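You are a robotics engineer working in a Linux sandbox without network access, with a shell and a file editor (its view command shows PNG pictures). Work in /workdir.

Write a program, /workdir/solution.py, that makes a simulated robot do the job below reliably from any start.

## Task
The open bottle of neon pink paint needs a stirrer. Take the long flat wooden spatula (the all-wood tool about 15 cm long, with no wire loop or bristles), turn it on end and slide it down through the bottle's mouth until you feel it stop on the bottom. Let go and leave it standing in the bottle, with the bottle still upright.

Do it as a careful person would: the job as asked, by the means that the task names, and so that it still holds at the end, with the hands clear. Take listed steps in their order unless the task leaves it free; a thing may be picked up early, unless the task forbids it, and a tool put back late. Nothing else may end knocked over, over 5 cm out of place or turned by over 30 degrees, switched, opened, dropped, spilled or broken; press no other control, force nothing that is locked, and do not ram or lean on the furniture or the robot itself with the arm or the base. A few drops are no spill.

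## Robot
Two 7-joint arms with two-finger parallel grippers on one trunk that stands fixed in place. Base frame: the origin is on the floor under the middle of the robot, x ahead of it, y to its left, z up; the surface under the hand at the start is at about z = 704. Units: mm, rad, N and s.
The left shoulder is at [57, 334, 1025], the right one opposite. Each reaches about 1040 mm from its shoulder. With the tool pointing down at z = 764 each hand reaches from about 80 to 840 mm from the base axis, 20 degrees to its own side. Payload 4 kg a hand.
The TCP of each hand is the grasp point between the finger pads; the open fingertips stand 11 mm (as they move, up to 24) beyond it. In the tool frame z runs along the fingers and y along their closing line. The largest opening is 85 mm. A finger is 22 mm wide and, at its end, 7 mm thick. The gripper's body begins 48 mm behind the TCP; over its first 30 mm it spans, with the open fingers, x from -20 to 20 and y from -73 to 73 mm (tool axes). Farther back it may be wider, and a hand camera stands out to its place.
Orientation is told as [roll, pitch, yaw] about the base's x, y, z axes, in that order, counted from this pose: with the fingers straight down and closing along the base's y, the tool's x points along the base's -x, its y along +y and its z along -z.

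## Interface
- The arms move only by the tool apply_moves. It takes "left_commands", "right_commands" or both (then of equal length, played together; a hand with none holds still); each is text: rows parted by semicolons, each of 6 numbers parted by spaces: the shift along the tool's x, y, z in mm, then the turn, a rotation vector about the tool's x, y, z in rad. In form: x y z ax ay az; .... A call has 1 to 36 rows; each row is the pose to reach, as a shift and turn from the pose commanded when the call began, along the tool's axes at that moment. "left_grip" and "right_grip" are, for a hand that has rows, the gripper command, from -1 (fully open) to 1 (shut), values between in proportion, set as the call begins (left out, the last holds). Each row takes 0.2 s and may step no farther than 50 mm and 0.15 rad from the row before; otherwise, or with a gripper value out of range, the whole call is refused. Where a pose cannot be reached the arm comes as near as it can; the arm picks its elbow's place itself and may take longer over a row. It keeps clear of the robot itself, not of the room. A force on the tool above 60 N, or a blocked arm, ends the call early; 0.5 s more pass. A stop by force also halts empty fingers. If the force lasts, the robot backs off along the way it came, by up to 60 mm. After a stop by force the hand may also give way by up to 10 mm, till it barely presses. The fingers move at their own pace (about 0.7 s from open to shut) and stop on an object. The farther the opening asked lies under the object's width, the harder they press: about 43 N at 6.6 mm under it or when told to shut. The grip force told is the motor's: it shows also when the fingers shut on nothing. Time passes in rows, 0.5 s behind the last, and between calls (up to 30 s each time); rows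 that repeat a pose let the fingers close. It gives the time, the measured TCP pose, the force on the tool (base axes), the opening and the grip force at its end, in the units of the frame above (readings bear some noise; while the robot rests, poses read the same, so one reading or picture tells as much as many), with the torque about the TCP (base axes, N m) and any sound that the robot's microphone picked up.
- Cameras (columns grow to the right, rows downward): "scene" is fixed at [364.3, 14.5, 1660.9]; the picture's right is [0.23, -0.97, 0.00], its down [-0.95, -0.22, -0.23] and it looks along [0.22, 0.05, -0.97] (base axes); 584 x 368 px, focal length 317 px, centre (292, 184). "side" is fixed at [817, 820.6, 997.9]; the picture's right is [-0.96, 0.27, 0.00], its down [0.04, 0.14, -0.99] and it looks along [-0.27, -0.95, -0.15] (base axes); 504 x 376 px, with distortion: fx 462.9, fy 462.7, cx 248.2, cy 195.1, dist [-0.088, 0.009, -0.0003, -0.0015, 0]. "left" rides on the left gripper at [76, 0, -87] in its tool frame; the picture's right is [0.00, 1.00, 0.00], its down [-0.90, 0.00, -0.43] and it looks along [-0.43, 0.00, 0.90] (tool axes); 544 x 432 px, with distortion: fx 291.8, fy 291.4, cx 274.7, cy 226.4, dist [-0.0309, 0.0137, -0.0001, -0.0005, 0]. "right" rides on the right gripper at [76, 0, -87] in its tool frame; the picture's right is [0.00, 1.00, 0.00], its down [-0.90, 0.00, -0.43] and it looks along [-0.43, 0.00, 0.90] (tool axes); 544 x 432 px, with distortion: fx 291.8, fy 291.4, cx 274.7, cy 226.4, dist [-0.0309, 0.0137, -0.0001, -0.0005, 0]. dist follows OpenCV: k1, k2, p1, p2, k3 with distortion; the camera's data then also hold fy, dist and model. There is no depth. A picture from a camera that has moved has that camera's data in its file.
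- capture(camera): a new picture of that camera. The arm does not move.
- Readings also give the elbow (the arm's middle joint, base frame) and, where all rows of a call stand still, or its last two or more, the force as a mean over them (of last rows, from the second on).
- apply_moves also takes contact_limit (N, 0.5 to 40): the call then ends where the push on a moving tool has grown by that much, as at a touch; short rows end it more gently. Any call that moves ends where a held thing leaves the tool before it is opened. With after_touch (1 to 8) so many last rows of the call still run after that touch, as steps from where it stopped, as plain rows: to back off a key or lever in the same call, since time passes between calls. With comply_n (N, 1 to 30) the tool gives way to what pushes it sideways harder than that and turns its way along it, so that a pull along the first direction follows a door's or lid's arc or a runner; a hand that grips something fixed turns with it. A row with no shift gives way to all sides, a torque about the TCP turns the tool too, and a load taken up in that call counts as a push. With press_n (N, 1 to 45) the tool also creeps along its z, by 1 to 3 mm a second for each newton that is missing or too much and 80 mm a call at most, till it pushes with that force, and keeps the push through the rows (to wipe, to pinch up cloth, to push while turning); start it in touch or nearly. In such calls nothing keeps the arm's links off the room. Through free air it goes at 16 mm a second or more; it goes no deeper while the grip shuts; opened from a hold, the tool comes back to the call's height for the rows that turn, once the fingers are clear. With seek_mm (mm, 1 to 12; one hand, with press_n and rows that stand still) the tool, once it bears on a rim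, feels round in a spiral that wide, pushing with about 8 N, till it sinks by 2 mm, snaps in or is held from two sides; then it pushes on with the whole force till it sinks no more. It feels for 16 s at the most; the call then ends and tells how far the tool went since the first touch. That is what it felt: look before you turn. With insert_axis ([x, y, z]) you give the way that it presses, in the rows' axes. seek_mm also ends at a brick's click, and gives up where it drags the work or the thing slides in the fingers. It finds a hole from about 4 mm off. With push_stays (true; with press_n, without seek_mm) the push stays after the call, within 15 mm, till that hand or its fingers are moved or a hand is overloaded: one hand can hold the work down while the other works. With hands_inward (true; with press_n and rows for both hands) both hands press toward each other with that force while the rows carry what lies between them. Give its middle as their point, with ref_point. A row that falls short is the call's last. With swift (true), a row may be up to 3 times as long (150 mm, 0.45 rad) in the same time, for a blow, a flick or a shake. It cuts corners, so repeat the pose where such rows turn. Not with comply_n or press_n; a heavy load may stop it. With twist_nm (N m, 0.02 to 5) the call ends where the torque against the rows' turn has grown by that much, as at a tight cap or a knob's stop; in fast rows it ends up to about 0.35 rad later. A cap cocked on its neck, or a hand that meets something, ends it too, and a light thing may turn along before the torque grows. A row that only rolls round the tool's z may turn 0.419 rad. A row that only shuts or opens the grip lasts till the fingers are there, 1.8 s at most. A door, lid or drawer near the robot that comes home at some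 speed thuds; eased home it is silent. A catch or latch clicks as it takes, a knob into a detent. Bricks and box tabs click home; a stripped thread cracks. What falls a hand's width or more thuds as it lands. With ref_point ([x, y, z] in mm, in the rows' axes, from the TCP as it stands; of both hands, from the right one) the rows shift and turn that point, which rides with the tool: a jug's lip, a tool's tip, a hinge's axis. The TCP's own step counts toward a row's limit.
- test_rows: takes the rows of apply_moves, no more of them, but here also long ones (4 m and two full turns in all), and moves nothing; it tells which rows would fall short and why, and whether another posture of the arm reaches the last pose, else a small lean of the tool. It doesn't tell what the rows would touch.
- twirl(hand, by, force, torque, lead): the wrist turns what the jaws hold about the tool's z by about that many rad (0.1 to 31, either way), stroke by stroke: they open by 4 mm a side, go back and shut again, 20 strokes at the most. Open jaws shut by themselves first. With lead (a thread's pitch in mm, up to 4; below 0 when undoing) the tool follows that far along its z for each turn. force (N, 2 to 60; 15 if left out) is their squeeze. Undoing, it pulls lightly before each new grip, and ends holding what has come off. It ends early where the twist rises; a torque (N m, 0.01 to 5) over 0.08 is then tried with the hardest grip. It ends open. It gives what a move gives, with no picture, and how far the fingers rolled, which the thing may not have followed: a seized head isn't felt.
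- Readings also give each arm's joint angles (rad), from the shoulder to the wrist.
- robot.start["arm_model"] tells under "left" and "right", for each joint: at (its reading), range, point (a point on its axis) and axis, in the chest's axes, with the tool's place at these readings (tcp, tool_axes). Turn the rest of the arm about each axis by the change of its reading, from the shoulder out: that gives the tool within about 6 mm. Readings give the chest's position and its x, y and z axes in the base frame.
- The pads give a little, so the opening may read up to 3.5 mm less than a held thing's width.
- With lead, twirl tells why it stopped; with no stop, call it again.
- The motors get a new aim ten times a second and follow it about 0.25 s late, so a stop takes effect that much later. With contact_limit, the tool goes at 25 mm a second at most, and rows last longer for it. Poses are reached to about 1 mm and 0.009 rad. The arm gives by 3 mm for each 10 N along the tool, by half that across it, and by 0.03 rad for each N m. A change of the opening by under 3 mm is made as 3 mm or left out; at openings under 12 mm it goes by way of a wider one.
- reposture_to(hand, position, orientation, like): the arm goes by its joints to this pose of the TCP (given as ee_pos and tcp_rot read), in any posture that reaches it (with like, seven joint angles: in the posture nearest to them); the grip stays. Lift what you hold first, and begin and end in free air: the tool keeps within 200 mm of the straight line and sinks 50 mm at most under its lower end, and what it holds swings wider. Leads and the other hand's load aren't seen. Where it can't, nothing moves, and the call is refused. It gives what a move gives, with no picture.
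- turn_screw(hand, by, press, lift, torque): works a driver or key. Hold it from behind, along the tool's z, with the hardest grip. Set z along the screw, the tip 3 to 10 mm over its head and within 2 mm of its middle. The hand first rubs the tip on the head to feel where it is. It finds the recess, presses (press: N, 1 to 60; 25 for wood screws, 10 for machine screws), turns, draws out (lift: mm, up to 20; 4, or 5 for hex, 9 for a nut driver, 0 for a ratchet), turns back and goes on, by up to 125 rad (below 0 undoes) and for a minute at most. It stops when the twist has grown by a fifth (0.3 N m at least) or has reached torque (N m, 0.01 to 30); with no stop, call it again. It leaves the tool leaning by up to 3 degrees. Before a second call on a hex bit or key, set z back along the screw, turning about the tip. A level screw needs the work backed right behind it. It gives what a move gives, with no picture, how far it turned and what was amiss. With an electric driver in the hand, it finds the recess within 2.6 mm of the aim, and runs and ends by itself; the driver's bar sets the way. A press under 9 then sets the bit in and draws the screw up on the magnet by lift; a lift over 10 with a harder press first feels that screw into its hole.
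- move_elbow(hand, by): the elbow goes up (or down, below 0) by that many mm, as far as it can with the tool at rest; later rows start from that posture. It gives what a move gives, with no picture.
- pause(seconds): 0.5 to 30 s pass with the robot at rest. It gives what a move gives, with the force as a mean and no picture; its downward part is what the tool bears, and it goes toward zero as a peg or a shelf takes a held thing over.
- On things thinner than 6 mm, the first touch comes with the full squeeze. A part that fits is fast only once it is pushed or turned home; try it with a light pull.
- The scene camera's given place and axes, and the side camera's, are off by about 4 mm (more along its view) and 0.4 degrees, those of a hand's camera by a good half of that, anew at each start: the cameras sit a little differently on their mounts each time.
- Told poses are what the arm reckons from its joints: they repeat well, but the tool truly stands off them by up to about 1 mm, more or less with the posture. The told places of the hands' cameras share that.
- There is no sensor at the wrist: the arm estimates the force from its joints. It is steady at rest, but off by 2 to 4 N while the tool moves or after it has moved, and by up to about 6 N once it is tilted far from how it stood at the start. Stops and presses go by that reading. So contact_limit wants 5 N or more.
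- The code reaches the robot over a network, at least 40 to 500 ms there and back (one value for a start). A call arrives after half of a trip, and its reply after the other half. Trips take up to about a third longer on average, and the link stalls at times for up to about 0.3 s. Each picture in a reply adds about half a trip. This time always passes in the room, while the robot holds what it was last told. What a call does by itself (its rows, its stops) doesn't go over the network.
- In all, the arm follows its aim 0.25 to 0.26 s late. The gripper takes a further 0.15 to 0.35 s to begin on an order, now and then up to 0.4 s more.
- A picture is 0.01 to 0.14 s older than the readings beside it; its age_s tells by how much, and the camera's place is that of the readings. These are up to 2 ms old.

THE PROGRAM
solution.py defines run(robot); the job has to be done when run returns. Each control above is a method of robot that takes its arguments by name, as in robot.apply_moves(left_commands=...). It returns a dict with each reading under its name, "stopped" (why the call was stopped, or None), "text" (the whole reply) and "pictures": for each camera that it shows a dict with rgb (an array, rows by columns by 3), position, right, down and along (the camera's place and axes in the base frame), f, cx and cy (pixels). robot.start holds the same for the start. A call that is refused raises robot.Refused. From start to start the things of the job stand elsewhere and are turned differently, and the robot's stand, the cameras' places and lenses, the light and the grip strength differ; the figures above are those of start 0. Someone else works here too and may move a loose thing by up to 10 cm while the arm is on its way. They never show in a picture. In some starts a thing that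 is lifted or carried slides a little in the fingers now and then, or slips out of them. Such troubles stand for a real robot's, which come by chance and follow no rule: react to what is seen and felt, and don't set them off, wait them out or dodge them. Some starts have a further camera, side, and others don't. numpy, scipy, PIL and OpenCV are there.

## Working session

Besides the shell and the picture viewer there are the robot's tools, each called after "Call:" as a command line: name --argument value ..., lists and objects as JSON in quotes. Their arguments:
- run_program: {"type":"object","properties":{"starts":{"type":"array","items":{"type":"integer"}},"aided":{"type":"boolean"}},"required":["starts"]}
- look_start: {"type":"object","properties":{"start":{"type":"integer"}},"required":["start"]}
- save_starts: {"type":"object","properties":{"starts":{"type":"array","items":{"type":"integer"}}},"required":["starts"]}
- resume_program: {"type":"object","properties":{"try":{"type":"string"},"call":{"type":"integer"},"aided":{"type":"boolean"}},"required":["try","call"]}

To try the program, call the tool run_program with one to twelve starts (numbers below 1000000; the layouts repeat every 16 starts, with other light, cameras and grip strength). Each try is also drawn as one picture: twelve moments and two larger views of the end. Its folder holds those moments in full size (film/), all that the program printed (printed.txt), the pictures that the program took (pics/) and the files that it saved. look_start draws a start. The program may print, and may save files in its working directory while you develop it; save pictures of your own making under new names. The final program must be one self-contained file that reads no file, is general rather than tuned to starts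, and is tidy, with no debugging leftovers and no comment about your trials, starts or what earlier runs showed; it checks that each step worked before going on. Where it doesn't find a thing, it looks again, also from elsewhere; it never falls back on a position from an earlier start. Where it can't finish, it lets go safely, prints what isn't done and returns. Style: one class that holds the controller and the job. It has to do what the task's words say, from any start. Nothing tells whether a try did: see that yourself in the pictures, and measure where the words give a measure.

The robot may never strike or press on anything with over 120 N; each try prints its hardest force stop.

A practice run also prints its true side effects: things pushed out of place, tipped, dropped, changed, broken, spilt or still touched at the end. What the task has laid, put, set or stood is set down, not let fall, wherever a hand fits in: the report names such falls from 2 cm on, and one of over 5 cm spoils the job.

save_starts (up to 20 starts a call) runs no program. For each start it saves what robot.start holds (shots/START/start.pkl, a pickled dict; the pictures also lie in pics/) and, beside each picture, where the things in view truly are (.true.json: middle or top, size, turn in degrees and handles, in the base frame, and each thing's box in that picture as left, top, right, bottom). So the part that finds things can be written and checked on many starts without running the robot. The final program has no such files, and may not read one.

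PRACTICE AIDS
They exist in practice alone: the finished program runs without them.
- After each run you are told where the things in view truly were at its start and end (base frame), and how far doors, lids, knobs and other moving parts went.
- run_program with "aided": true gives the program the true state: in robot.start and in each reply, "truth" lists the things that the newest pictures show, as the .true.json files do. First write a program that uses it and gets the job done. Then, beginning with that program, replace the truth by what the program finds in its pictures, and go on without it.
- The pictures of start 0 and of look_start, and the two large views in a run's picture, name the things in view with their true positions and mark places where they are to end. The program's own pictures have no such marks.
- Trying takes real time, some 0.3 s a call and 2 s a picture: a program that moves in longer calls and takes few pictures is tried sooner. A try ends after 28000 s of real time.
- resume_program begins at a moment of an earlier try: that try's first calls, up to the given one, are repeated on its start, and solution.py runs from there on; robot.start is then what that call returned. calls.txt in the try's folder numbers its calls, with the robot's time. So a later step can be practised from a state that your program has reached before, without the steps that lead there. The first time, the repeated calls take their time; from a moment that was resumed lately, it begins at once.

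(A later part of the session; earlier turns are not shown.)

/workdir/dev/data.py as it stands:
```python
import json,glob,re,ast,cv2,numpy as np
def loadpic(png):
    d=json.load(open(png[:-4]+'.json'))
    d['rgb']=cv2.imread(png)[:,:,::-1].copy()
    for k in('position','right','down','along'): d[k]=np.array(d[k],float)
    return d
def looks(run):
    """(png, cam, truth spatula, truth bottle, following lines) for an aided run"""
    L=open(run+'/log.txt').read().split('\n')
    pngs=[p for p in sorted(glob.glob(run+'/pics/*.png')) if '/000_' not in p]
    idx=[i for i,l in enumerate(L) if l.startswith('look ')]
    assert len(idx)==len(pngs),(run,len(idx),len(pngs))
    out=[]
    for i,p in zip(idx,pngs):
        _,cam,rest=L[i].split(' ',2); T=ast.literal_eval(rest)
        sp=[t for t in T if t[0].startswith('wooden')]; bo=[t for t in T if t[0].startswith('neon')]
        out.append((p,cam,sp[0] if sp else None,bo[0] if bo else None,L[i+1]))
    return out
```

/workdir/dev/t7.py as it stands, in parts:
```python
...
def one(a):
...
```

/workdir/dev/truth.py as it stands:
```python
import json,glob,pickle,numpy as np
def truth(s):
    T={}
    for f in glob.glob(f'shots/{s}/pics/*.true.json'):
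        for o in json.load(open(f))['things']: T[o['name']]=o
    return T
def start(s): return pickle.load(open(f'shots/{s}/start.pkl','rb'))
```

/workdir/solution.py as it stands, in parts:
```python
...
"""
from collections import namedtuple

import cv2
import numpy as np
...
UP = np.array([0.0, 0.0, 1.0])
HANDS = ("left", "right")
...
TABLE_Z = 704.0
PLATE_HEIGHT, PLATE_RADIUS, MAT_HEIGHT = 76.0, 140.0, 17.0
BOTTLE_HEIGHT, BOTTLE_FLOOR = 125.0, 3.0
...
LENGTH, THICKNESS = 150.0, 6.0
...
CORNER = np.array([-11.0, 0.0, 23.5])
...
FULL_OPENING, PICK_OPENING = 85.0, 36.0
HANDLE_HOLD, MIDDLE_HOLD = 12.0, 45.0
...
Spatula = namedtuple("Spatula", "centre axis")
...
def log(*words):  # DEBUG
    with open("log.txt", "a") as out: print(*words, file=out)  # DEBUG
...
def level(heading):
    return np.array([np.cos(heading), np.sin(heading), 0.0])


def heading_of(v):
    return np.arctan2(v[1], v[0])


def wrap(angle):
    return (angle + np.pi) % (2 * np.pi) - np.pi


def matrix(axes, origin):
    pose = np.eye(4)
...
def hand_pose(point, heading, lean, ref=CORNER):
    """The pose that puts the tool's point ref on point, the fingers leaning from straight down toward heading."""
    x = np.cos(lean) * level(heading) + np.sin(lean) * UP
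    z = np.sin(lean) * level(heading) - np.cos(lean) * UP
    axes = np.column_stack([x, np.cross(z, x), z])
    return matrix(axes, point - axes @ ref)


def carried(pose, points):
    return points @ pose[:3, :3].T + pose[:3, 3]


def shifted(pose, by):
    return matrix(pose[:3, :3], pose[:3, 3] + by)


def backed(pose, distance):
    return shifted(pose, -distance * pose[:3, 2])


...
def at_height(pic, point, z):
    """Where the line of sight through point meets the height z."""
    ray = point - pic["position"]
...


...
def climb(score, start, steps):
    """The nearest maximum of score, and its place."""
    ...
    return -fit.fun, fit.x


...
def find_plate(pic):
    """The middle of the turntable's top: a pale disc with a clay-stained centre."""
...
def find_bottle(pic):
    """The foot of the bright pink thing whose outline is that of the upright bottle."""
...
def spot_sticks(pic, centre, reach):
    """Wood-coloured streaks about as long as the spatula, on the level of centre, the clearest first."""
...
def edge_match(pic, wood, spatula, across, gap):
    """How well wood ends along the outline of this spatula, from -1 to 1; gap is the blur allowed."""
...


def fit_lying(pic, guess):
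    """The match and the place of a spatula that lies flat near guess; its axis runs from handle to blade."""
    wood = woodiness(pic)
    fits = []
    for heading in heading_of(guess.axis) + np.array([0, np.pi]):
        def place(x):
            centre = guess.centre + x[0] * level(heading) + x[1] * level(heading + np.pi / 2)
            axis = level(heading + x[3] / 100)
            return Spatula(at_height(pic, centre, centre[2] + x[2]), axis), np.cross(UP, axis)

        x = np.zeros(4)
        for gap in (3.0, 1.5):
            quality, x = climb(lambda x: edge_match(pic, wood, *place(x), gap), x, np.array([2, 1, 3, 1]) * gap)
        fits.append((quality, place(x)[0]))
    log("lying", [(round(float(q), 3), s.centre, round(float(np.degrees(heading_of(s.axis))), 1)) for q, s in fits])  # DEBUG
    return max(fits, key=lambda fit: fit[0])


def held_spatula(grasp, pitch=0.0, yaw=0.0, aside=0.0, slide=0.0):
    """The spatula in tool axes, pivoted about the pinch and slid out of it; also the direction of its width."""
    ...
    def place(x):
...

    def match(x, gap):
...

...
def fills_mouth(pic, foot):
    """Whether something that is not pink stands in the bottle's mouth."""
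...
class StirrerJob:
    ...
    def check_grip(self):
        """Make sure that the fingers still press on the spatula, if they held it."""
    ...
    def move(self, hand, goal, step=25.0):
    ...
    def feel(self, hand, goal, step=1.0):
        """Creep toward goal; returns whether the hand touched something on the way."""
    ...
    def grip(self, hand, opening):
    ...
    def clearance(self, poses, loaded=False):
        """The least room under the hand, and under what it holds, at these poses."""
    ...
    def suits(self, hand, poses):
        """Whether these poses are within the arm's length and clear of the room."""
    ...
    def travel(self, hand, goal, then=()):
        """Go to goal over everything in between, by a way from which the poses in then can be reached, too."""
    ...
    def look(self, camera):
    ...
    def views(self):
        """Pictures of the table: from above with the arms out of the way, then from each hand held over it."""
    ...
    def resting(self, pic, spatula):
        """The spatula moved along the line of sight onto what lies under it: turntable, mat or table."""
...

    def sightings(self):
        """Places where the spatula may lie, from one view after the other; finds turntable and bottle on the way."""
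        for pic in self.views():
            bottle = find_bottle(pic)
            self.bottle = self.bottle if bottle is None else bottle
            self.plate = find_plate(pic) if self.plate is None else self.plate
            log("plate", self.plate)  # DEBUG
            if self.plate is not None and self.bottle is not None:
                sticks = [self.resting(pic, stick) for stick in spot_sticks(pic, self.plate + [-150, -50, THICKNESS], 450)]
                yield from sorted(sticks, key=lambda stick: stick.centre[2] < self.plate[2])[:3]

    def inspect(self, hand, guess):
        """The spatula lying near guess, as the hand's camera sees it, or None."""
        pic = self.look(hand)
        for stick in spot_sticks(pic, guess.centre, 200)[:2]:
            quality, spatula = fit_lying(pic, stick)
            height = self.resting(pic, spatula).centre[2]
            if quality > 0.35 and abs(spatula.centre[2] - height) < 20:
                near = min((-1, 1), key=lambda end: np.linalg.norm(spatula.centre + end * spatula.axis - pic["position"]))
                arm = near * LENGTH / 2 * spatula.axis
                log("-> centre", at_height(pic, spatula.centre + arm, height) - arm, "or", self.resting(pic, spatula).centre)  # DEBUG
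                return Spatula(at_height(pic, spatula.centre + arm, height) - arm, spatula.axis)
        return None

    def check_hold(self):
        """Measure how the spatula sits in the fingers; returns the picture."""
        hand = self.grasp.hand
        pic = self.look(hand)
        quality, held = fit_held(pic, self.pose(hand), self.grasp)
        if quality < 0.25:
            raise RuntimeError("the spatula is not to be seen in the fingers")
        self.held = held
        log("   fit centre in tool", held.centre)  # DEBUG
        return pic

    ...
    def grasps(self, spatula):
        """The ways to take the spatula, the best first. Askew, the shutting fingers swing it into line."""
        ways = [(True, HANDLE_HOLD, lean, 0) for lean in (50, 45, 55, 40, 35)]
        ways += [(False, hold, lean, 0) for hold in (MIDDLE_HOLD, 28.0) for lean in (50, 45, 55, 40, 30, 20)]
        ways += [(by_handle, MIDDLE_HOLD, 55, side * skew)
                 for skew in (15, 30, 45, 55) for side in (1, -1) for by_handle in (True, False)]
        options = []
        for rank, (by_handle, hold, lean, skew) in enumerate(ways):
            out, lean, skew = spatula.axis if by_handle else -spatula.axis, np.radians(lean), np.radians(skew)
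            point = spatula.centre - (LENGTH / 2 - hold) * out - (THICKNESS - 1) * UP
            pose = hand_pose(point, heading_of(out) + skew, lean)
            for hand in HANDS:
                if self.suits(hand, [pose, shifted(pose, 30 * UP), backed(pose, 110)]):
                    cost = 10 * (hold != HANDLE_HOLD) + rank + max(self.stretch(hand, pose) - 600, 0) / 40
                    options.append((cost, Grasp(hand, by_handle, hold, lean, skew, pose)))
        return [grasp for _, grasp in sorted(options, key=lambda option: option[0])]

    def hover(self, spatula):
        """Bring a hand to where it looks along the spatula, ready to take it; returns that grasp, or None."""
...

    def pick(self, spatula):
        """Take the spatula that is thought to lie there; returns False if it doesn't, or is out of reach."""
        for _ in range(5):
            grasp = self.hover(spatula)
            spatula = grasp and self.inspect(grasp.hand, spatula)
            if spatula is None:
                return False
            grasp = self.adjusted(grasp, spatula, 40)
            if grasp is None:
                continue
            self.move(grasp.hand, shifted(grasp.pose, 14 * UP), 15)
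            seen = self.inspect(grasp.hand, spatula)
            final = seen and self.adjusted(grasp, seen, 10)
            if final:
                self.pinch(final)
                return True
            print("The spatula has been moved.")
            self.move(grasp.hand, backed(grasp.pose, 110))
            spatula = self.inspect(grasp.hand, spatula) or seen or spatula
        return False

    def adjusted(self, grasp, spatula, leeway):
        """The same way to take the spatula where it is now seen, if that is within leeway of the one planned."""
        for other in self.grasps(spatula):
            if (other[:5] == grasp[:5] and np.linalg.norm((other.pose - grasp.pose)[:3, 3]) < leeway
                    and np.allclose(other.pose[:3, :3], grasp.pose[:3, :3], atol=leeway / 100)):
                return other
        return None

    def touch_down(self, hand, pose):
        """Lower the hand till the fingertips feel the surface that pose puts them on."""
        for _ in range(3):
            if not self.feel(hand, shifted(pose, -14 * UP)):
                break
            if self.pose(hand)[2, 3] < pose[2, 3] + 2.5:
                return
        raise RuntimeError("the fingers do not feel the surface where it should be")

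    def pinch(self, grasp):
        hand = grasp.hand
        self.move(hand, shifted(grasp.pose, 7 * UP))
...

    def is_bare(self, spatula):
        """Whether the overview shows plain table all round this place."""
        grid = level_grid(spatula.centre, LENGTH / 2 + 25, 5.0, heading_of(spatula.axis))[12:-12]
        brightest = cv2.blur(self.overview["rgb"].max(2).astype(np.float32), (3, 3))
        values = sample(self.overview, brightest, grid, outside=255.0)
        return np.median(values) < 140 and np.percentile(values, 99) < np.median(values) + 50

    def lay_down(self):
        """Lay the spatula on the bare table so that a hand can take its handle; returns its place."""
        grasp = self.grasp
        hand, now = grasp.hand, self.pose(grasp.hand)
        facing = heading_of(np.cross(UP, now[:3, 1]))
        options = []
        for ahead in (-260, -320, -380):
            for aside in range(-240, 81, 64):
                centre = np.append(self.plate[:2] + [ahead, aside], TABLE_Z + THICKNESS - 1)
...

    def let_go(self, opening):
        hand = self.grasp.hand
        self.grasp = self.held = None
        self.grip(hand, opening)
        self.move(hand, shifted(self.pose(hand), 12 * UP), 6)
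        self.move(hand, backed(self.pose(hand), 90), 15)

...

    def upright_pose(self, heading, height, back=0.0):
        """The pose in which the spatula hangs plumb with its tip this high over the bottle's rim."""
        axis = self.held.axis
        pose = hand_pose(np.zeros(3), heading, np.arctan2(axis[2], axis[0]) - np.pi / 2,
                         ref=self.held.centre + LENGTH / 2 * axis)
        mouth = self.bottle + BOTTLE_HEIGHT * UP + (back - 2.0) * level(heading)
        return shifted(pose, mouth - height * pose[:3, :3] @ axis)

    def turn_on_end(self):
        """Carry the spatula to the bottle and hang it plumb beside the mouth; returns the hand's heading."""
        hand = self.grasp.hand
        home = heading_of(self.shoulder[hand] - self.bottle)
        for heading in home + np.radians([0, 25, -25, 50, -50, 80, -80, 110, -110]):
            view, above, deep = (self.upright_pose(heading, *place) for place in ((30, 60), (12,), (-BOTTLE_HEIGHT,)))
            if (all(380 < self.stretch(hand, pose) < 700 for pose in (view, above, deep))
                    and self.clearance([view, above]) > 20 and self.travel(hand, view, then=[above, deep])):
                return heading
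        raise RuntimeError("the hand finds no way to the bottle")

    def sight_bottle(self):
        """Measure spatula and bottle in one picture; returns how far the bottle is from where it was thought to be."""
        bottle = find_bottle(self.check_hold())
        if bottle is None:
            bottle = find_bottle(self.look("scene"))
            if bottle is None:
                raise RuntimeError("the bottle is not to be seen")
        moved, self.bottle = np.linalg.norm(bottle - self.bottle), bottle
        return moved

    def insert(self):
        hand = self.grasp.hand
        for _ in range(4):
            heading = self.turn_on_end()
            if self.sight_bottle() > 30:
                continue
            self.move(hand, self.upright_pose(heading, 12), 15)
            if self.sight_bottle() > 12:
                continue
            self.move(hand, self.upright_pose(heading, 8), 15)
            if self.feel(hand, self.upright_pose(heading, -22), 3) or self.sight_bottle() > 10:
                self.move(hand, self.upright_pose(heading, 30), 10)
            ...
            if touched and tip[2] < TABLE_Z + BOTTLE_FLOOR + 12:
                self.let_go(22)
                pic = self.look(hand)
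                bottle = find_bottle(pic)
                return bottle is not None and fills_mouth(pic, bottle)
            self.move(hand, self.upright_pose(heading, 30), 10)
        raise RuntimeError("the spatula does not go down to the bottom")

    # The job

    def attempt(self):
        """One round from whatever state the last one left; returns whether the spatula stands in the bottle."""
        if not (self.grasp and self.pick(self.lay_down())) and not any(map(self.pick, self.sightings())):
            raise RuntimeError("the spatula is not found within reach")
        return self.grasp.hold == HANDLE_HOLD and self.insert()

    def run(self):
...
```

```bash
cd /workdir && python3 - <<'EOF'
s=open('solution.py').read()
def rep(a,b):
    global s
    assert s.count(a)==1,(s.count(a),a)
    s=s.replace(a,b)
rep('''        x = np.zeros(4)
        for gap in (3.0, 1.5):
            quality, x = climb(lambda x: edge_match(pic, wood, *place(x), gap), x, np.array([2, 1, 3, 1]) * gap)
        fits.append((quality, place(x)[0]))
    log("lying", [(round(float(q), 3), s.centre, round(float(np.degrees(heading_of(s.axis))), 1)) for q, s in fits])  # DEBUG
''','''        _, (_, aside, _, yaw) = climb(lambda x: edge_match(pic, wood, *place(x), 3.0), np.zeros(4), [6, 3, 9, 3])
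        for along in (-12, -6, 0, 6, 12):
            quality, x = climb(lambda x: edge_match(pic, wood, *place(x), 1.5), [along, aside, 0, yaw], [3, 1.5, 4, 1.5])
            fits.append((quality, place(x)[0]))
    log("lying", [(round(float(q), 3), s.centre, round(float(np.degrees(heading_of(s.axis))), 1)) for q, s in (max(f, key=lambda f: f[0]) for f in (fits[:5], fits[5:]))])  # DEBUG
''')

# ---- the job class
a=s.index('    def sightings(self):'); b=s.index('    def check_hold(self):')
s=s[:a]+'''    def sightings(self):
        """Places where the spatula may lie, from one view after the other; finds turntable and bottle on the way."""
        for pic in self.views():
            self.track_bottle(pic)
            self.plate = find_plate(pic) if self.plate is None else self.plate
            log("plate", self.plate)  # DEBUG
            if self.plate is not None and self.bottle is not None:
                sticks = [self.resting(pic, stick) for stick in spot_sticks(pic, self.plate + [-150, -50, THICKNESS], 450)]
                sticks = [stick for stick in sticks if self.grasps(stick)]
                yield from sorted(sticks, key=lambda stick: self.plate[2] > stick.centre[2] > TABLE_Z + MAT_HEIGHT)[:3]

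    def track_bottle(self, pic):
        """Take the bottle's place from this picture; returns by how much it has changed, or None if it isn't seen."""
        bottle = find_bottle(pic)
        if bottle is None:
            return None
        before, self.bottle = bottle if self.bottle is None else self.bottle, bottle
        return np.linalg.norm(bottle - before)

    def inspect(self, hand, guess):
        """The spatula lying near guess, as the hand's camera sees it, or None."""
        pic = self.look(hand)
        for stick in spot_sticks(pic, guess.centre, 200)[:3]:
            quality, spatula = fit_lying(pic, stick)
            height = self.resting(pic, spatula).centre[2]
            if (quality > 0.35 and abs(spatula.centre[2] - height) < 20
                    and np.linalg.norm(spatula.centre - guess.centre) < LENGTH):
                to_near_end = np.copysign(LENGTH / 2, (pic["position"] - spatula.centre) @ spatula.axis) * spatula.axis
                log("-> centre", at_height(pic, spatula.centre + to_near_end, height) - to_near_end)  # DEBUG
                return Spatula(at_height(pic, spatula.centre + to_near_end, height) - to_near_end, spatula.axis)
        return None

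'''+s[b:]

rep('''        ways += [(by_handle, MIDDLE_HOLD, 55, side * skew)
                 for skew in (15, 30, 45, 55) for side in (1, -1) for by_handle in (True, False)]
''','''        ways += [(by_handle, MIDDLE_HOLD, lean, side * skew)
                 for skew in (12, 24, 36, 48, 56) for lean in (45, 55) for side in (1, -1) for by_handle in (True, False)]
''')

a=s.index('    def pick(self, spatula):'); b=s.index('    def is_bare(self, spatula):')
s=s[:a]+'''    def pick(self, spatula):
        """Take the spatula that is thought to lie there; returns False if it doesn't, or is out of reach."""
        for _ in range(5):
            planned = self.hover(spatula)
            spatula = planned and self.inspect(planned.hand, spatula)
            if spatula is None:
                return False
            hand, options = planned.hand, self.grasps(spatula)
            handy = [grasp for grasp in options if grasp.hand == hand and is_near(grasp.pose, planned.pose, 50, 0.2)
                     and grasp.hold == options[0].hold and abs(grasp.skew) <= abs(planned.skew)]
            if not handy:
                continue
            grasp = handy[0]
            self.move(hand, shifted(grasp.pose, 14 * UP), 15)
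            seen = self.inspect(hand, spatula)
            pose = seen and grasp_pose(seen, *grasp[1:5])
            if seen and is_near(pose, grasp.pose, 10, 0.1):
                self.pinch(grasp._replace(pose=pose))
                return True
            print("The spatula is no longer where it was.")
            self.move(hand, backed(grasp.pose, 110))
            spatula = self.inspect(hand, spatula) or seen or spatula
        return False

    def touch_down(self, hand, pose, margin):
        """Lower the hand till it feels the surface, which it should within margin above pose."""
        for _ in range(3):
            if not self.feel(hand, shifted(pose, -14 * UP)):
                break
            if self.pose(hand)[2, 3] < pose[2, 3] + margin:
                return
        raise RuntimeError("the surface is not felt where it should be")

    def pinch(self, grasp):
        """Shut the fingers just above the surface and lift. A skew pinch only lines the spatula up for a second one."""
        hand = grasp.hand
        self.move(hand, shifted(grasp.pose, 7 * UP))
        for opening in (24, 0) if grasp.skew else (0,):
            self.touch_down(hand, grasp.pose, 2.5)
            self.move(hand, shifted(self.pose(hand), 1.3 * UP))
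            self.grip(hand, 0)
            if opening:
                self.grip(hand, opening)
        self.grasp, self.held = grasp, held_spatula(grasp)[0]
        self.check_grip()
        self.move(hand, shifted(self.pose(hand), 30 * UP), 8)
        self.check_hold()

'''+s[b:]
rep('''            out, lean, skew = spatula.axis if by_handle else -spatula.axis, np.radians(lean), np.radians(skew)
            point = spatula.centre - (LENGTH / 2 - hold) * out - (THICKNESS - 1) * UP
            pose = hand_pose(point, heading_of(out) + skew, lean)
''','''            lean, skew = np.radians([lean, skew])
            pose = grasp_pose(spatula, by_handle, hold, lean, skew)
''')
rep('''def carried(pose, points):''','''def grasp_pose(spatula, by_handle, hold, lean, skew=0.0):
    """The pose with the fingertips down on either side of a lying spatula, hold away from one of its ends."""
    out = spatula.axis if by_handle else -spatula.axis
    return hand_pose(spatula.centre - (LENGTH / 2 - hold) * out - (THICKNESS - 1) * UP, heading_of(out) + skew, lean)


def is_near(pose, other, distance, angle):
    return (np.linalg.norm((pose - other)[:3, 3]) < distance
            and Rotation.from_matrix(pose[:3, :3].T @ other[:3, :3]).magnitude() < angle)


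def carried(pose, points):''')

a=s.index('    def lay_down(self):'); b=s.index('    def let_go(self')
s=s[:a]+'''    def berths(self):
        """Places on the bare table where the held spatula can be laid for its handle to be taken, the best first."""
        hand, by_handle, hold, lean = self.grasp[:4]
        inward = -np.copysign(np.pi / 2, self.shoulder[hand][1])
        options = []
        for ahead in range(-380, -219, 40):
            for aside in range(-240, 41, 56):
                for turn in np.radians(np.arange(-60, 61, 20)):
                    centre, out = self.plate * [1, 1, 0] + [ahead, aside, TABLE_Z + THICKNESS - 1], level(inward + turn)
                    spatula = Spatula(centre, out if by_handle else -out)
                    pose, retake = grasp_pose(spatula, by_handle, hold, lean), grasp_pose(spatula, True, HANDLE_HOLD, 0.87)
                    room = min(np.linalg.norm((centre + d * out - self.bottle)[:2]) for d in range(-180, 181, 60))
                    stretch = max(self.stretch(hand, pose), min(self.stretch(other, retake) for other in HANDS))
                    cost = (abs(turn) + max(stretch - 640, 0) / 40 + max(150 - room, 0) / 40
                            + np.linalg.norm(centre[:2] - self.plate[:2]) / 400)
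                    options.append((cost, pose, spatula))
        for _, pose, spatula in sorted(options, key=lambda option: option[0]):
            if (self.suits(hand, [pose, backed(pose, 110)]) and self.is_bare(spatula)
                    and any(grasp.hold == HANDLE_HOLD for grasp in self.grasps(spatula))):
                yield pose, spatula

    def lay_down(self):
        """Lay the spatula on the table and let go of it; returns its place."""
        hand = self.grasp.hand
        for pose, spatula in islice(self.berths(), 25):
            log("lay", spatula)  # DEBUG
            if not self.travel(hand, shifted(pose, 60 * UP), then=[pose]):
                continue
            if (self.track_bottle(self.look("scene")) or 0) > 25:
                raise RuntimeError("the bottle has been moved")
            self.move(hand, shifted(pose, 12 * UP), 12)
            self.touch_down(hand, pose, 8)
            self.let_go(PICK_OPENING)
            return spatula
        raise RuntimeError("there is no place to lay the spatula down")

'''+s[b:]
rep('from collections import namedtuple\n','from collections import namedtuple\nfrom itertools import islice\n')
rep('''def wrap(angle):
    return (angle + np.pi) % (2 * np.pi) - np.pi


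''','')

a=s.index('    def upright_pose(self'); b=s.index('    # The job')
s=s[:a]+'''    def upright_pose(self, heading, height, back=0.0):
        """The pose in which the spatula hangs plumb with its tip this high over the bottle's rim.

        It hangs a little off the middle of the mouth, which leaves the lowest corner of the fingers more room.
        """
        axis = self.held.axis
        pose = hand_pose(np.zeros(3), heading, np.arctan2(axis[2], axis[0]) - np.pi / 2, ref=self.tip())
        mouth = self.bottle + BOTTLE_HEIGHT * UP + (back - 4.0) * level(heading)
        return shifted(pose, mouth - height * pose[:3, :3] @ axis)

    def tip(self):
        return self.held.centre + LENGTH / 2 * self.held.axis

    def turn_on_end(self):
        """Carry the spatula to the bottle and hang it plumb beside the mouth, over the table; returns the heading."""
        hand = self.grasp.hand
        home = heading_of(self.shoulder[hand] - self.bottle)
        headings = home + np.radians([0, 25, -25, 50, -50, 80, -80, 110, -110])
        for heading in sorted(headings, key=lambda h: (self.bottle + 50 * level(h) - self.plate)[0] < -450):
            view, above, deep = (self.upright_pose(heading, *place) for place in ((25, 50), (12,), (-BOTTLE_HEIGHT,)))
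            if (all(380 < self.stretch(hand, pose) < 700 for pose in (view, above, deep))
                    and self.clearance([view, above]) > 20 and self.travel(hand, view, then=[above, deep])):
                return heading
        raise RuntimeError("the hand finds no way to the bottle")

    def bottle_shift(self, pic):
        """How far the bottle is from where it was thought to be, by this picture or else by one from above."""
        shift = self.track_bottle(pic)
        if shift is None:
            shift = self.track_bottle(self.look("scene"))
        if shift is None:
            raise RuntimeError("the bottle is not to be seen")
        return shift

    def enter_mouth(self):
        """Bring the spatula's tip into the bottle's mouth; returns the hand's heading."""
        hand = self.grasp.hand
        for _ in range(4):
            heading = self.turn_on_end()
            if self.bottle_shift(self.check_hold()) > 30:
                continue
            self.move(hand, self.upright_pose(heading, 12), 15)
            if self.bottle_shift(self.check_hold()) > 12:
                continue
            if np.linalg.norm(self.tip() - CORNER) > LENGTH - 4:
                raise RuntimeError("the spatula has slid to the very end of the fingers")
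            self.move(hand, self.upright_pose(heading, 8), 15)
            if not self.feel(hand, self.upright_pose(heading, -22), 3) and self.bottle_shift(self.look(hand)) < 10:
                return heading
            self.move(hand, shifted(self.pose(hand), 50 * UP), 10)
        raise RuntimeError("the spatula does not go into the mouth")

    def insert(self):
        """Slide the spatula down till it stops on the bottom, and let go; returns whether it is seen standing there."""
        hand = self.grasp.hand
        heading = self.enter_mouth()
        depth = BOTTLE_HEIGHT - BOTTLE_FLOOR
        self.feel(hand, self.upright_pose(heading, 14 - depth), 5)
        self.touch_down(hand, self.upright_pose(heading, -depth), 7)
        log("tip", carried(self.pose(hand), self.tip()))  # DEBUG
        self.look(hand)  # DEBUG
        self.let_go(19)
        pic = self.look(hand)
        return self.track_bottle(pic) is not None and fills_mouth(pic, self.bottle)

'''+s[b:]
open('solution.py','w').write(s)
EOF
python3 dev/t7.py 'runs/008_*' | grep -v scene | cut -c1-84 | cut -c5-; cat > dev/show.py <<'EOF'
import sys,re
# compact view of a run's log
for run in sys.argv[1:]:
    print('==',run); out=[]
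    for l in open(run+'/log.txt'):
        l=l.rstrip()
        if l.startswith(('stick','   fit c','lying','plate','bottle')): continue
        if l.startswith('   t'):
            m=re.match(r'\s+t (\S+) (\w)\w+ corner (\[.*?\]) F .*? open (\S+) (\S+) q \[.*?\](.*)',l)
            if not m[6].strip(): continue
            out.append(f't{m[1]} STOP z{m[3].strip("[]").split()[2]} '+('touch' if 'force on the tool changed' in m[6] else m[6][:110])); continue
        if l.startswith('look'):
            m=re.search(r"wooden mo', \[(.*?)\], (\S+), (\S+)\)",l); s=('S'+m[1].replace('.0','').replace(' ','')+'/'+m[2][:-2]+'/'+m[3]) if m else ''
            out.append(l.split()[1][0].upper()+':'+s); continue
        if l.startswith('   true hold'): out.append('hold%.1f'%float(l.split()[2])); continue
        if l.startswith('held'): out.append(re.sub(r'\s+',' ',l.replace('pitch, yaw deg','').replace('aside, slide',''))); continue
        if l.startswith('test'): out.append('test:'+l.split()[1][0]+' '+(re.search(r'\(row \d+: (.{0,22})',l) or [0,''])[1]); continue
        out.append(re.sub(r'\s+',' ',l.replace('Spatula(centre=array','').replace('axis=array','')))
    print(' | '.join(out))
EOF
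```

```text
start1/pics/010_right.png z783.0 cam -180 199: [q0.48 dz6 al-1.6 la0.8 dir1] [q0
start1/pics/012_right.png z783.0 cam -120 147: [q0.54 dz5 al-0.8 la0.9 dir1] [q0
start1/pics/015_right.png z783.0 cam -205 203: [q0.49 dz6 al-1.8 la0.9 dir1] [q0
start10/pics/008_right.png z783.0 cam -149 190: [q0.47 dz5 al-2.3 la-3.1 dir1]
start10/pics/011_right.png z783.0 cam -69 144: [q0.63 dz3 al-1.7 la-3.5 dir1]
start13/pics/009_right.png z783.0 cam 165 200: [q0.46 dz8 al5.4 la0.4 dir1] [q0.
start13/pics/016_right.png z783.0 cam 63 146: [q0.55 dz3 al2.3 la0.2 dir1]
start13/pics/041_left.png z707.0 cam -175 204: [q0.72 dz4 al-1.7 la2.0 dir1] [q0
start13/pics/043_left.png z707.0 cam -96 147: [q0.80 dz1 al-0.5 la1.5 dir1] [q0.
start13/pics/103_left.png z707.0 cam -179 204: [q0.71 dz-4 al-0.2 la2.0 dir1]
start13/pics/105_left.png z707.0 cam -97 146: [q0.79 dz1 al-0.4 la1.4 dir1] [q0.
start13/pics/127_left.png z707.0 cam -179 204: [q0.73 dz-2 al-0.1 la2.0 dir1] [q
start13/pics/129_left.png z707.0 cam -97 147: [q0.78 dz1 al-0.6 la2.0 dir1] [q0.
start3/pics/009_left.png z783.0 cam 180 204: [q0.53 dz7 al5.9 la-0.3 dir1]
start3/pics/016_left.png z783.0 cam -26 147:
start3/pics/019_left.png z783.0 cam 60 204: [q0.40 dz6 al3.3 la-0.4 dir1] [q0.30
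start3/pics/032_right.png z783.0 cam 148 203: [q0.41 dz5 al0.7 la-0.5 dir1] [q0.
start3/pics/035_right.png z783.0 cam 57 146: [q0.58 dz1 al-1.5 la-1.3 dir1]
start3/pics/070_left.png z707.0 cam -122 226: [q0.69 dz6 al-2.4 la-1.0 dir1] [q0
start3/pics/076_left.png z707.0 cam 30 419: [q0.32 dz5 al-78.9 la-4.0 dir-1]
start3/pics/081_right.png z707.0 cam 198 418:
start5/pics/009_left.png z783.0 cam 135 203: [q0.51 dz7 al4.7 la-1.2 dir1] [q0.1
start5/pics/012_left.png z783.0 cam 63 147: [q0.58 dz1 al1.3 la-0.8 dir1]
start5/pics/032_right.png z707.0 cam -167 213: [q0.70 dz-2 al-1.0 la-4.1 dir1]
start5/pics/035_right.png z707.0 cam -85 148: [q0.69 dz-4 al0.9 la-3.7 dir1]
start5/pics/045_left.png z707.0 cam -79 420: [q0.49 dz10 al-1.2 la-4.7 dir1]
start5/pics/056_right.png z707.0 cam -348 418: [q0.35 dz-11 al0.7 la1.0 dir1]
start6/pics/008_right.png z783.0 cam 170 201: [q0.51 dz3 al5.3 la-0.3 dir1] [q0.
start6/pics/015_right.png z783.0 cam 61 147: [q0.62 dz-3 al-0.0 la-0.0 dir1] [q0
start6/pics/041_left.png z707.0 cam -120 226: [q0.69 dz3 al-0.1 la-0.2 dir1] [q0
start6/pics/053_right.png z707.0 cam 157 212: [q0.72 dz5 al4.6 la-0.5 dir1] [q0.
start6/pics/063_left.png z707.0 cam 79 419: [q0.65 dz8 al3.7 la-1.5 dir1] [q0.39
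start6/pics/068_right.png z707.0 cam 309 420: [q0.58 dz11 al7.5 la-0.7 dir1]
```

```bash
cd /workdir && python3 - <<'EOF'
s=open('solution.py').read()
def rep(a,b):
    global s
    assert s.count(a)==1,(s.count(a),a)
    s=s.replace(a,b)
rep('''                sticks = [self.resting(pic, stick) for stick in spot_sticks(pic, self.plate + [-150, -50, THICKNESS], 450)]
                sticks = [stick for stick in sticks if self.grasps(stick)]
                yield from sorted(sticks, key=lambda stick: self.plate[2] > stick.centre[2] > TABLE_Z + MAT_HEIGHT)[:3]
''','''                middle = self.plate + [-200, -60, THICKNESS]
                sticks = [self.resting(pic, stick) for stick in spot_sticks(pic, middle, 480)]
                sticks = [stick for stick in sticks if np.all(np.abs(stick.centre - middle) < 330) and self.grasps(stick)]
                yield from sorted(sticks, key=lambda stick: (stick.centre[2] < middle[2] - 10, stick.centre[2]))[:3]
''')
open('solution.py','w').write(s)
EOF
python3 -c "import solution"
```

```text
(no output)
```

Call:
run_program --starts '[3,5,10,7,8,11]' --aided true

```text
start 3: the program ran to its end; ended at 115 s after 55 calls; force stops 0; side effects: none; picture: runs/009_start3/film.png
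truly, at the start (base frame, mm): wooden modelling spatula middle [819.0, 263.0, 783.0], turned 42.0 degrees; pink paint top [478.0, 46.0, 708.0], turned 9.0 degrees; neon pink paint bottle middle [478.0, 46.0, 766.0], turned 9.0 degrees; neon pink paint cap middle [400.0, -180.0, 715.0], turned -90.0 degrees; dry clay scrap middle [710.0, 424.0, 773.0], turned -155.0 degrees; dry clay scrap middle [710.0, 441.0, 777.0], turned 135.0 degrees; dry clay scrap middle [725.0, 405.0, 772.0], turned -115.0 degrees; dry clay scrap middle [739.0, 402.0, 778.0], turned -14.0 degrees; dry clay scrap middle [718.0, 415.0, 762.0], turned -148.0 degrees; dry clay scrap middle [712.0, 436.0, 762.0], turned 163.0 degrees; white tissue ball middle [645.0, -192.0, 770.0], turned -90.0 degrees; dry clay scrap middle [716.0, 449.0, 769.0], turned 132.0 degrees; flat wooden stick middle [751.0, 429.0, 788.0], turned 22.0 degrees; dry clay scrap middle [738.0, 405.0, 762.0], turned -90.0 degrees; dry clay scrap middle [736.0, 433.0, 774.0], turned -61.0 degrees; dry clay scrap middle [732.0, 452.0, 777.0], turned 108.0 degrees
truly, at the end (base frame, mm): wooden modelling spatula middle [472.0, 50.0, 782.0], turned 130.0 degrees; pink paint top [478.0, 46.0, 708.0], turned 9.0 degrees; crimson paint cap middle [640.0, -393.0, 894.0], turned -90.0 degrees; crimson paint bottle middle [640.0, -393.0, 821.0], turned -90.0 degrees; brown jar lid middle [584.0, -593.0, 772.0], turned -90.0 degrees; neon yellow paint cap middle [672.0, -317.0, 854.0], turned -90.0 degrees; fixative spray button middle [712.0, -394.0, 902.0], slid to -0.0 (shut 0.0, open 3.0); blue paint tube middle [640.0, -256.0, 813.0], turned -98.0 degrees; brown slip jar middle [584.0, -593.0, 740.0], turned -90.0 degrees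; neon yellow paint bottle middle [672.0, -317.0, 800.0], turned -90.0 degrees; neon pink paint cap middle [400.0, -180.0, 715.0], turned -90.0 degrees; fixative spray middle [712.0, -394.0, 814.0], turned -98.0 degrees; dry clay scrap middle [710.0, 441.0, 777.0], turned 135.0 degrees; dry clay scrap middle [710.0, 424.0, 773.0], turned -155.0 degrees; blue tube's cap middle [640.0, -256.0, 752.0], turned -98.0 degrees; white eraser middle [395.0, -728.0, 710.0], turned 5.0 degrees
truly, parts that move: fixative spray button slides from 0 (shut) to 3 (open) mm: -0 at the start, -0 to -0 on the way, -0 at the end; turntable plate turns from 0 (shut) to 360 (open) degrees: -0 at the start, -0.3 to 0.5 on the way, 0.5 at the end
The spatula stands in the bottle.

start 5: the program ran to its end; ended at 139 s after 66 calls; force stops 0; side effects: spatula is still touched; picture: runs/009_start5/film.png
truly, at the start (base frame, mm): wooden modelling spatula middle [715.0, 154.0, 783.0], turned -69.0 degrees; pink paint top [604.0, -92.0, 708.0], turned -115.0 degrees; neon pink paint bottle middle [604.0, -92.0, 766.0], turned -115.0 degrees; lime pencil middle [715.0, -160.0, 803.0], turned 0.0 degrees; blue paint tube middle [640.0, -306.0, 813.0], turned -98.0 degrees; white tissue ball middle [645.0, -242.0, 770.0], turned -90.0 degrees; glue cap middle [748.0, -218.0, 825.0], turned -90.0 degrees; dark purple paint cap middle [735.0, -280.0, 845.0], turned -90.0 degrees; black pastel box middle [698.0, -213.0, 770.0], turned -78.0 degrees; neon yellow paint cap middle [672.0, -367.0, 854.0], turned -90.0 degrees; neon pink paint cap middle [400.0, -230.0, 715.0], turned -90.0 degrees; blue tube's cap middle [640.0, -306.0, 752.0], turned -98.0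 degrees; small glue bottle middle [748.0, -218.0, 782.0], turned -90.0 degrees; dark purple paint bottle middle [735.0, -280.0, 794.0], turned -90.0 degrees; crimson paint cap middle [640.0, -443.0, 894.0], turned -90.0 degrees; neon yellow paint bottle middle [672.0, -367.0, 800.0], turned -90.0 degrees
truly, at the end (base frame, mm): wooden modelling spatula middle [708.0, 186.0, 812.0], turned -59.0 degrees; pink paint top [604.0, -92.0, 708.0], turned -115.0 degrees; turntable plate middle [778.0, 147.0, 772.0], turned to 0.4 degrees (shut 0.0, open 360.0); dry clay scrap middle [725.0, 355.0, 772.0], turned -115.0 degrees; dry clay scrap middle [739.0, 352.0, 778.0], turned -14.0 degrees; turntable middle [778.0, 147.0, 743.0], turned -90.0 degrees; dry clay scrap middle [738.0, 355.0, 762.0], turned -90.0 degrees; dry clay scrap middle [752.0, 353.0, 771.0], turned -58.0 degrees; dry clay scrap middle [718.0, 365.0, 762.0], turned -148.0 degrees; dry clay scrap middle [710.0, 373.0, 773.0], turned -155.0 degrees; dry clay scrap middle [758.0, 365.0, 762.0], turned -39.0 degrees; flat wooden stick middle [751.0, 379.0, 788.0], turned 22.0 degrees; dry clay scrap middle [736.0, 383.0, 774.0], turned -61.0 degrees; dry clay scrap middle [710.0, 391.0, 777.0], turned 135.0 degrees; dry clay scrap middle [766.0, 373.0, 773.0], turned 1.0 degrees; clay scrap tub middle [738.0, 380.0, 766.0], turned -90.0 degrees
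truly, parts that move: fixative spray button slides from 0 (shut) to 3 (open) mm: -0 at the start, -0 to -0 on the way, -0 at the end; turntable plate turns from 0 (shut) to 360 (open) degrees: -0 at the start, -0.5 to 0.5 on the way, 0.4 at the end
Starting over: the spatula is not in the fingers
Starting over: the spatula is not in the fingers
Starting over: the spatula is not in the fingers
Not done.

start 10: the program ran to its end; ended at 104 s after 61 calls; force stops 0; side effects: none; picture: runs/009_start10/film.png
truly, at the start (base frame, mm): wooden modelling spatula middle [783.0, 264.0, 783.0], turned -87.0 degrees; pink paint top [434.0, -96.0, 708.0], turned 27.0 degrees; neon pink paint bottle middle [434.0, -96.0, 766.0], turned 27.0 degrees; blue paint tube middle [690.0, -256.0, 813.0], turned -98.0 degrees; neon yellow paint cap middle [722.0, -317.0, 854.0], turned -90.0 degrees; crimson paint cap middle [690.0, -393.0, 894.0], turned -90.0 degrees; neon pink paint cap middle [450.0, -180.0, 715.0], turned -90.0 degrees; white tissue ball middle [695.0, -192.0, 770.0], turned -90.0 degrees; dark purple paint cap middle [785.0, -230.0, 845.0], turned -90.0 degrees; blue tube's cap middle [690.0, -256.0, 752.0], turned -98.0 degrees; neon yellow paint bottle middle [722.0, -317.0, 800.0], turned -90.0 degrees; dry clay scrap middle [760.0, 423.0, 773.0], turned -155.0 degrees; dry clay scrap middle [760.0, 441.0, 777.0], turned 135.0 degrees; lime pencil middle [765.0, -110.0, 803.0], turned 0.0 degrees; glue cap middle [798.0, -168.0, 825.0], turned -90.0 degrees; black pastel box middle [748.0, -163.0, 770.0], turned -78.0 degrees
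truly, at the end (base frame, mm): wooden modelling spatula middle [439.0, -102.0, 782.0], turned -72.0 degrees; pink paint top [434.0, -96.0, 708.0], turned 27.0 degrees; crimson paint cap middle [690.0, -393.0, 894.0], turned -90.0 degrees; crimson paint bottle middle [690.0, -393.0, 821.0], turned -90.0 degrees; brown jar lid middle [634.0, -593.0, 772.0], turned -90.0 degrees; neon pink paint cap middle [450.0, -180.0, 715.0], turned -90.0 degrees; brown slip jar middle [634.0, -593.0, 740.0], turned -90.0 degrees; blue paint tube middle [690.0, -256.0, 813.0], turned -98.0 degrees; neon pink paint bottle middle [434.0, -96.0, 766.0], turned 27.0 degrees; white eraser middle [445.0, -728.0, 710.0], turned 5.0 degrees
truly, parts that move: turntable plate turns from 0 (shut) to 360 (open) degrees: -0 at the start, -4.9 to 1.1 on the way, -4.4 at the end
The spatula stands in the bottle.

start 7: the program ran to its end; ended at 108 s after 57 calls; force stops 0; side effects: none; picture: runs/009_start7/film.png
truly, at the start (base frame, mm): wooden modelling spatula middle [777.0, 207.0, 783.0], turned 2.0 degrees; pink paint top [536.0, 23.0, 708.0], turned -43.0 degrees; neon pink paint bottle middle [536.0, 23.0, 766.0], turned -43.0 degrees; neon pink paint cap middle [450.0, -230.0, 715.0], turned -90.0 degrees; dry clay scrap middle [760.0, 373.0, 773.0], turned -155.0 degrees; dry clay scrap middle [760.0, 391.0, 777.0], turned 135.0 degrees; dry clay scrap middle [775.0, 355.0, 772.0], turned -115.0 degrees; dry clay scrap middle [768.0, 365.0, 762.0], turned -148.0 degrees; dry clay scrap middle [763.0, 386.0, 762.0], turned 163.0 degrees; dry clay scrap middle [766.0, 399.0, 769.0], turned 132.0 degrees; dry clay scrap middle [789.0, 352.0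, 778.0], turned -14.0 degrees; dry clay scrap middle [783.0, 401.0, 777.0], turned 108.0 degrees; dry clay scrap middle [786.0, 383.0, 774.0], turned -61.0 degrees; flat wooden stick middle [801.0, 379.0, 788.0], turned 22.0 degrees; dry clay scrap middle [788.0, 355.0, 762.0], turned -90.0 degrees; dry clay scrap middle [802.0, 353.0, 771.0], turned -58.0 degrees
truly, at the end (base frame, mm): wooden modelling spatula middle [528.0, 22.0, 782.0], turned -175.0 degrees; pink paint top [536.0, 22.0, 708.0], turned -43.0 degrees; crimson paint cap middle [690.0, -443.0, 894.0], turned -90.0 degrees; neon pink paint cap middle [450.0, -230.0, 715.0], turned -90.0 degrees; crimson paint bottle middle [690.0, -443.0, 821.0], turned -90.0 degrees; neon yellow paint cap middle [722.0, -367.0, 854.0], turned -90.0 degrees; blue paint tube middle [690.0, -306.0, 813.0], turned -98.0 degrees; fixative spray button middle [762.0, -444.0, 902.0], slid to -0.0 (shut 0.0, open 3.0); brown jar lid middle [634.0, -643.0, 772.0], turned -90.0 degrees; neon yellow paint bottle middle [722.0, -367.0, 800.0], turned -90.0 degrees; blue tube's cap middle [690.0, -306.0, 752.0], turned -98.0 degrees; brown slip jar middle [634.0, -643.0, 740.0], turned -90.0 degrees; fixative spray middle [762.0, -444.0, 814.0], turned -98.0 degrees
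truly, parts that move: turntable plate turns from 0 (shut) to 360 (open) degrees: -0 at the start, -0.3 to -0 on the way, -0.2 at the end; fixative spray button slides from 0 (shut) to 3 (open) mm: -0 at the start, -0 to -0 on the way, -0 at the end
The spatula stands in the bottle.

start 8: the program ran to its end; ended at 145 s after 85 calls; force stops 0; side effects: none; picture: runs/009_start8/film.png
truly, at the start (base frame, mm): wooden modelling spatula middle [744.0, 88.0, 783.0], turned -48.0 degrees; pink paint top [535.0, -138.0, 708.0], turned 159.0 degrees; dry clay scrap middle [760.0, 324.0, 773.0], turned -155.0 degrees; dry clay scrap middle [775.0, 305.0, 772.0], turned -115.0 degrees; dry clay scrap middle [760.0, 341.0, 777.0], turned 135.0 degrees; dry clay scrap middle [789.0, 302.0, 778.0], turned -14.0 degrees; dry clay scrap middle [768.0, 315.0, 762.0], turned -148.0 degrees; dry clay scrap middle [762.0, 336.0, 762.0], turned 163.0 degrees; neon pink paint bottle middle [535.0, -138.0, 766.0], turned 159.0 degrees; dry clay scrap middle [766.0, 349.0, 769.0], turned 132.0 degrees; flat wooden stick middle [801.0, 329.0, 788.0], turned 22.0 degrees; dry clay scrap middle [786.0, 333.0, 774.0], turned -61.0 degrees; dry clay scrap middle [802.0, 303.0, 771.0], turned -58.0 degrees; dry clay scrap middle [782.0, 352.0, 777.0], turned 108.0 degrees; clay scrap tub middle [788.0, 330.0, 766.0], turned -90.0 degrees; dry clay scrap middle [808.0, 315.0, 762.0], turned -39.0 degrees
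truly, at the end (base frame, mm): wooden modelling spatula middle [540.0, -133.0, 783.0], turned 45.0 degrees; pink paint top [535.0, -138.0, 708.0], turned 159.0 degrees; crimson paint cap middle [690.0, -493.0, 894.0], turned -90.0 degrees; neon pink paint cap middle [450.0, -280.0, 715.0], turned -90.0 degrees; crimson paint bottle middle [690.0, -493.0, 821.0], turned -90.0 degrees; neon yellow paint cap middle [722.0, -417.0, 854.0], turned -90.0 degrees; blue paint tube middle [690.0, -356.0, 813.0], turned -98.0 degrees; neon yellow paint bottle middle [722.0, -417.0, 800.0], turned -90.0 degrees; neon pink paint bottle middle [535.0, -138.0, 766.0], turned 159.0 degrees; blue tube's cap middle [690.0, -356.0, 752.0], turned -98.0 degrees; white tissue ball middle [695.0, -292.0, 770.0], turned -90.0 degrees; brown jar lid middle [634.0, -693.0, 772.0], turned -90.0 degrees
truly, parts that move: turntable plate turns from 0 (shut) to 360 (open) degrees: -0 at the start, -0 to 0.2 on the way, 0.1 at the end
The spatula is no longer where it was.
The spatula stands in the bottle.

start 11: the program ran to its end; ended at 104 s after 55 calls; force stops 0; side effects: none; picture: runs/009_start11/film.png
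truly, at the start (base frame, mm): wooden modelling spatula middle [798.0, 215.0, 783.0], turned -54.0 degrees; pink paint top [375.0, -73.0, 708.0], turned -66.0 degrees; lime pencil middle [715.0, -160.0, 803.0], turned 0.0 degrees; neon pink paint bottle middle [375.0, -73.0, 766.0], turned -66.0 degrees; white tissue ball middle [645.0, -242.0, 770.0], turned -90.0 degrees; black pastel box middle [698.0, -213.0, 770.0], turned -78.0 degrees; dry clay scrap middle [710.0, 374.0, 773.0], turned -155.0 degrees; blue paint tube middle [640.0, -306.0, 813.0], turned -98.0 degrees; dry clay scrap middle [725.0, 355.0, 772.0], turned -115.0 degrees; dry clay scrap middle [710.0, 391.0, 777.0], turned 135.0 degrees; glue cap middle [748.0, -218.0, 825.0], turned -90.0 degrees; dry clay scrap middle [739.0, 352.0, 778.0], turned -14.0 degrees; dry clay scrap middle [718.0, 365.0, 762.0], turned -148.0 degrees; dry clay scrap middle [712.0, 386.0, 762.0], turned 163.0 degrees; flat wooden stick middle [751.0, 379.0, 788.0], turned 22.0 degrees; dry clay scrap middle [736.0, 383.0, 774.0], turned -61.0 degrees
truly, at the end (base frame, mm): wooden modelling spatula middle [374.0, -66.0, 782.0], turned 93.0 degrees; pink paint top [375.0, -73.0, 708.0], turned -66.0 degrees; crimson paint cap middle [640.0, -443.0, 894.0], turned -90.0 degrees; crimson paint bottle middle [640.0, -443.0, 821.0], turned -90.0 degrees; neon yellow paint cap middle [672.0, -367.0, 854.0], turned -90.0 degrees; fixative spray button middle [712.0, -444.0, 902.0], slid to -0.0 (shut 0.0, open 3.0); neon pink paint cap middle [400.0, -230.0, 715.0], turned -90.0 degrees; blue paint tube middle [640.0, -306.0, 813.0], turned -98.0 degrees; neon yellow paint bottle middle [672.0, -367.0, 800.0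], turned -90.0 degrees; brown jar lid middle [584.0, -643.0, 772.0], turned -90.0 degrees; fixative spray middle [712.0, -444.0, 814.0], turned -98.0 degrees; blue tube's cap middle [640.0, -306.0, 752.0], turned -98.0 degrees; brown slip jar middle [584.0, -643.0, 740.0], turned -90.0 degrees; dry clay scrap middle [710.0, 391.0, 777.0], turned 135.0 degrees; white tissue ball middle [645.0, -242.0, 770.0], turned -90.0 degrees; dark purple paint cap middle [735.0, -280.0, 845.0], turned -90.0 degrees
truly, parts that move: fixative spray button slides from 0 (shut) to 3 (open) mm: -0 at the start, -0 to -0 on the way, -0 at the end; palette lid turns from 0 (shut) to 178 (open) degrees: -0 at the start, -0 to -0 on the way, -0 at the end; turntable plate turns from 0 (shut) to 360 (open) degrees: -0 at the start, -0.5 to -0 on the way, -0.4 at the end
The spatula stands in the bottle.
```

```bash
cd /workdir && python3 dev/show.py runs/009_start5 runs/009_start10 runs/009_start8; for s in 3 7 11; do echo $s; grep -h "true hold\|^tip\|mouth\|^test" runs/009_start$s/log.txt | cut -c1-48 | sed 's/true centre.*//; s/true hold//' | awk '{printf "%s |", substr($0,1,40)}' | sed 's/\([0-9]\.[0-9]\)[0-9]*/\1/g'; echo; done
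```

```text
== runs/009_start5
3
    41.7  |    9.8  |test left left hand would fall short: ro |test left left hand would fall short: ro |    9.6  |    10.3  |    9.6  |tip [479.5  43.7 710. ] |    9.7  |mouth 0.3 |
7
test left left hand would fall short: ro |    41.6  |test left left hand would fall short: ro |test left left hand would fall short: ro |test left left hand would fall short: ro |    9.9  |    8.0  |    9.1  |    8.5  |tip [536.4  21.  712.1] |    6.7  |mouth 0.3 |
11
    42.6  |    13.8  |    13.8  |    14.0  |    14.0  |tip [373.  -68.9 704. ] |    14.4  |mouth 0.2 |Traceback (most recent call last):
  File "/workdir/dev/show.py", line 10, in <module>
    if not m[6].strip(): continue
           ~^^^
TypeError: 'NoneType' object is not subscriptable
```

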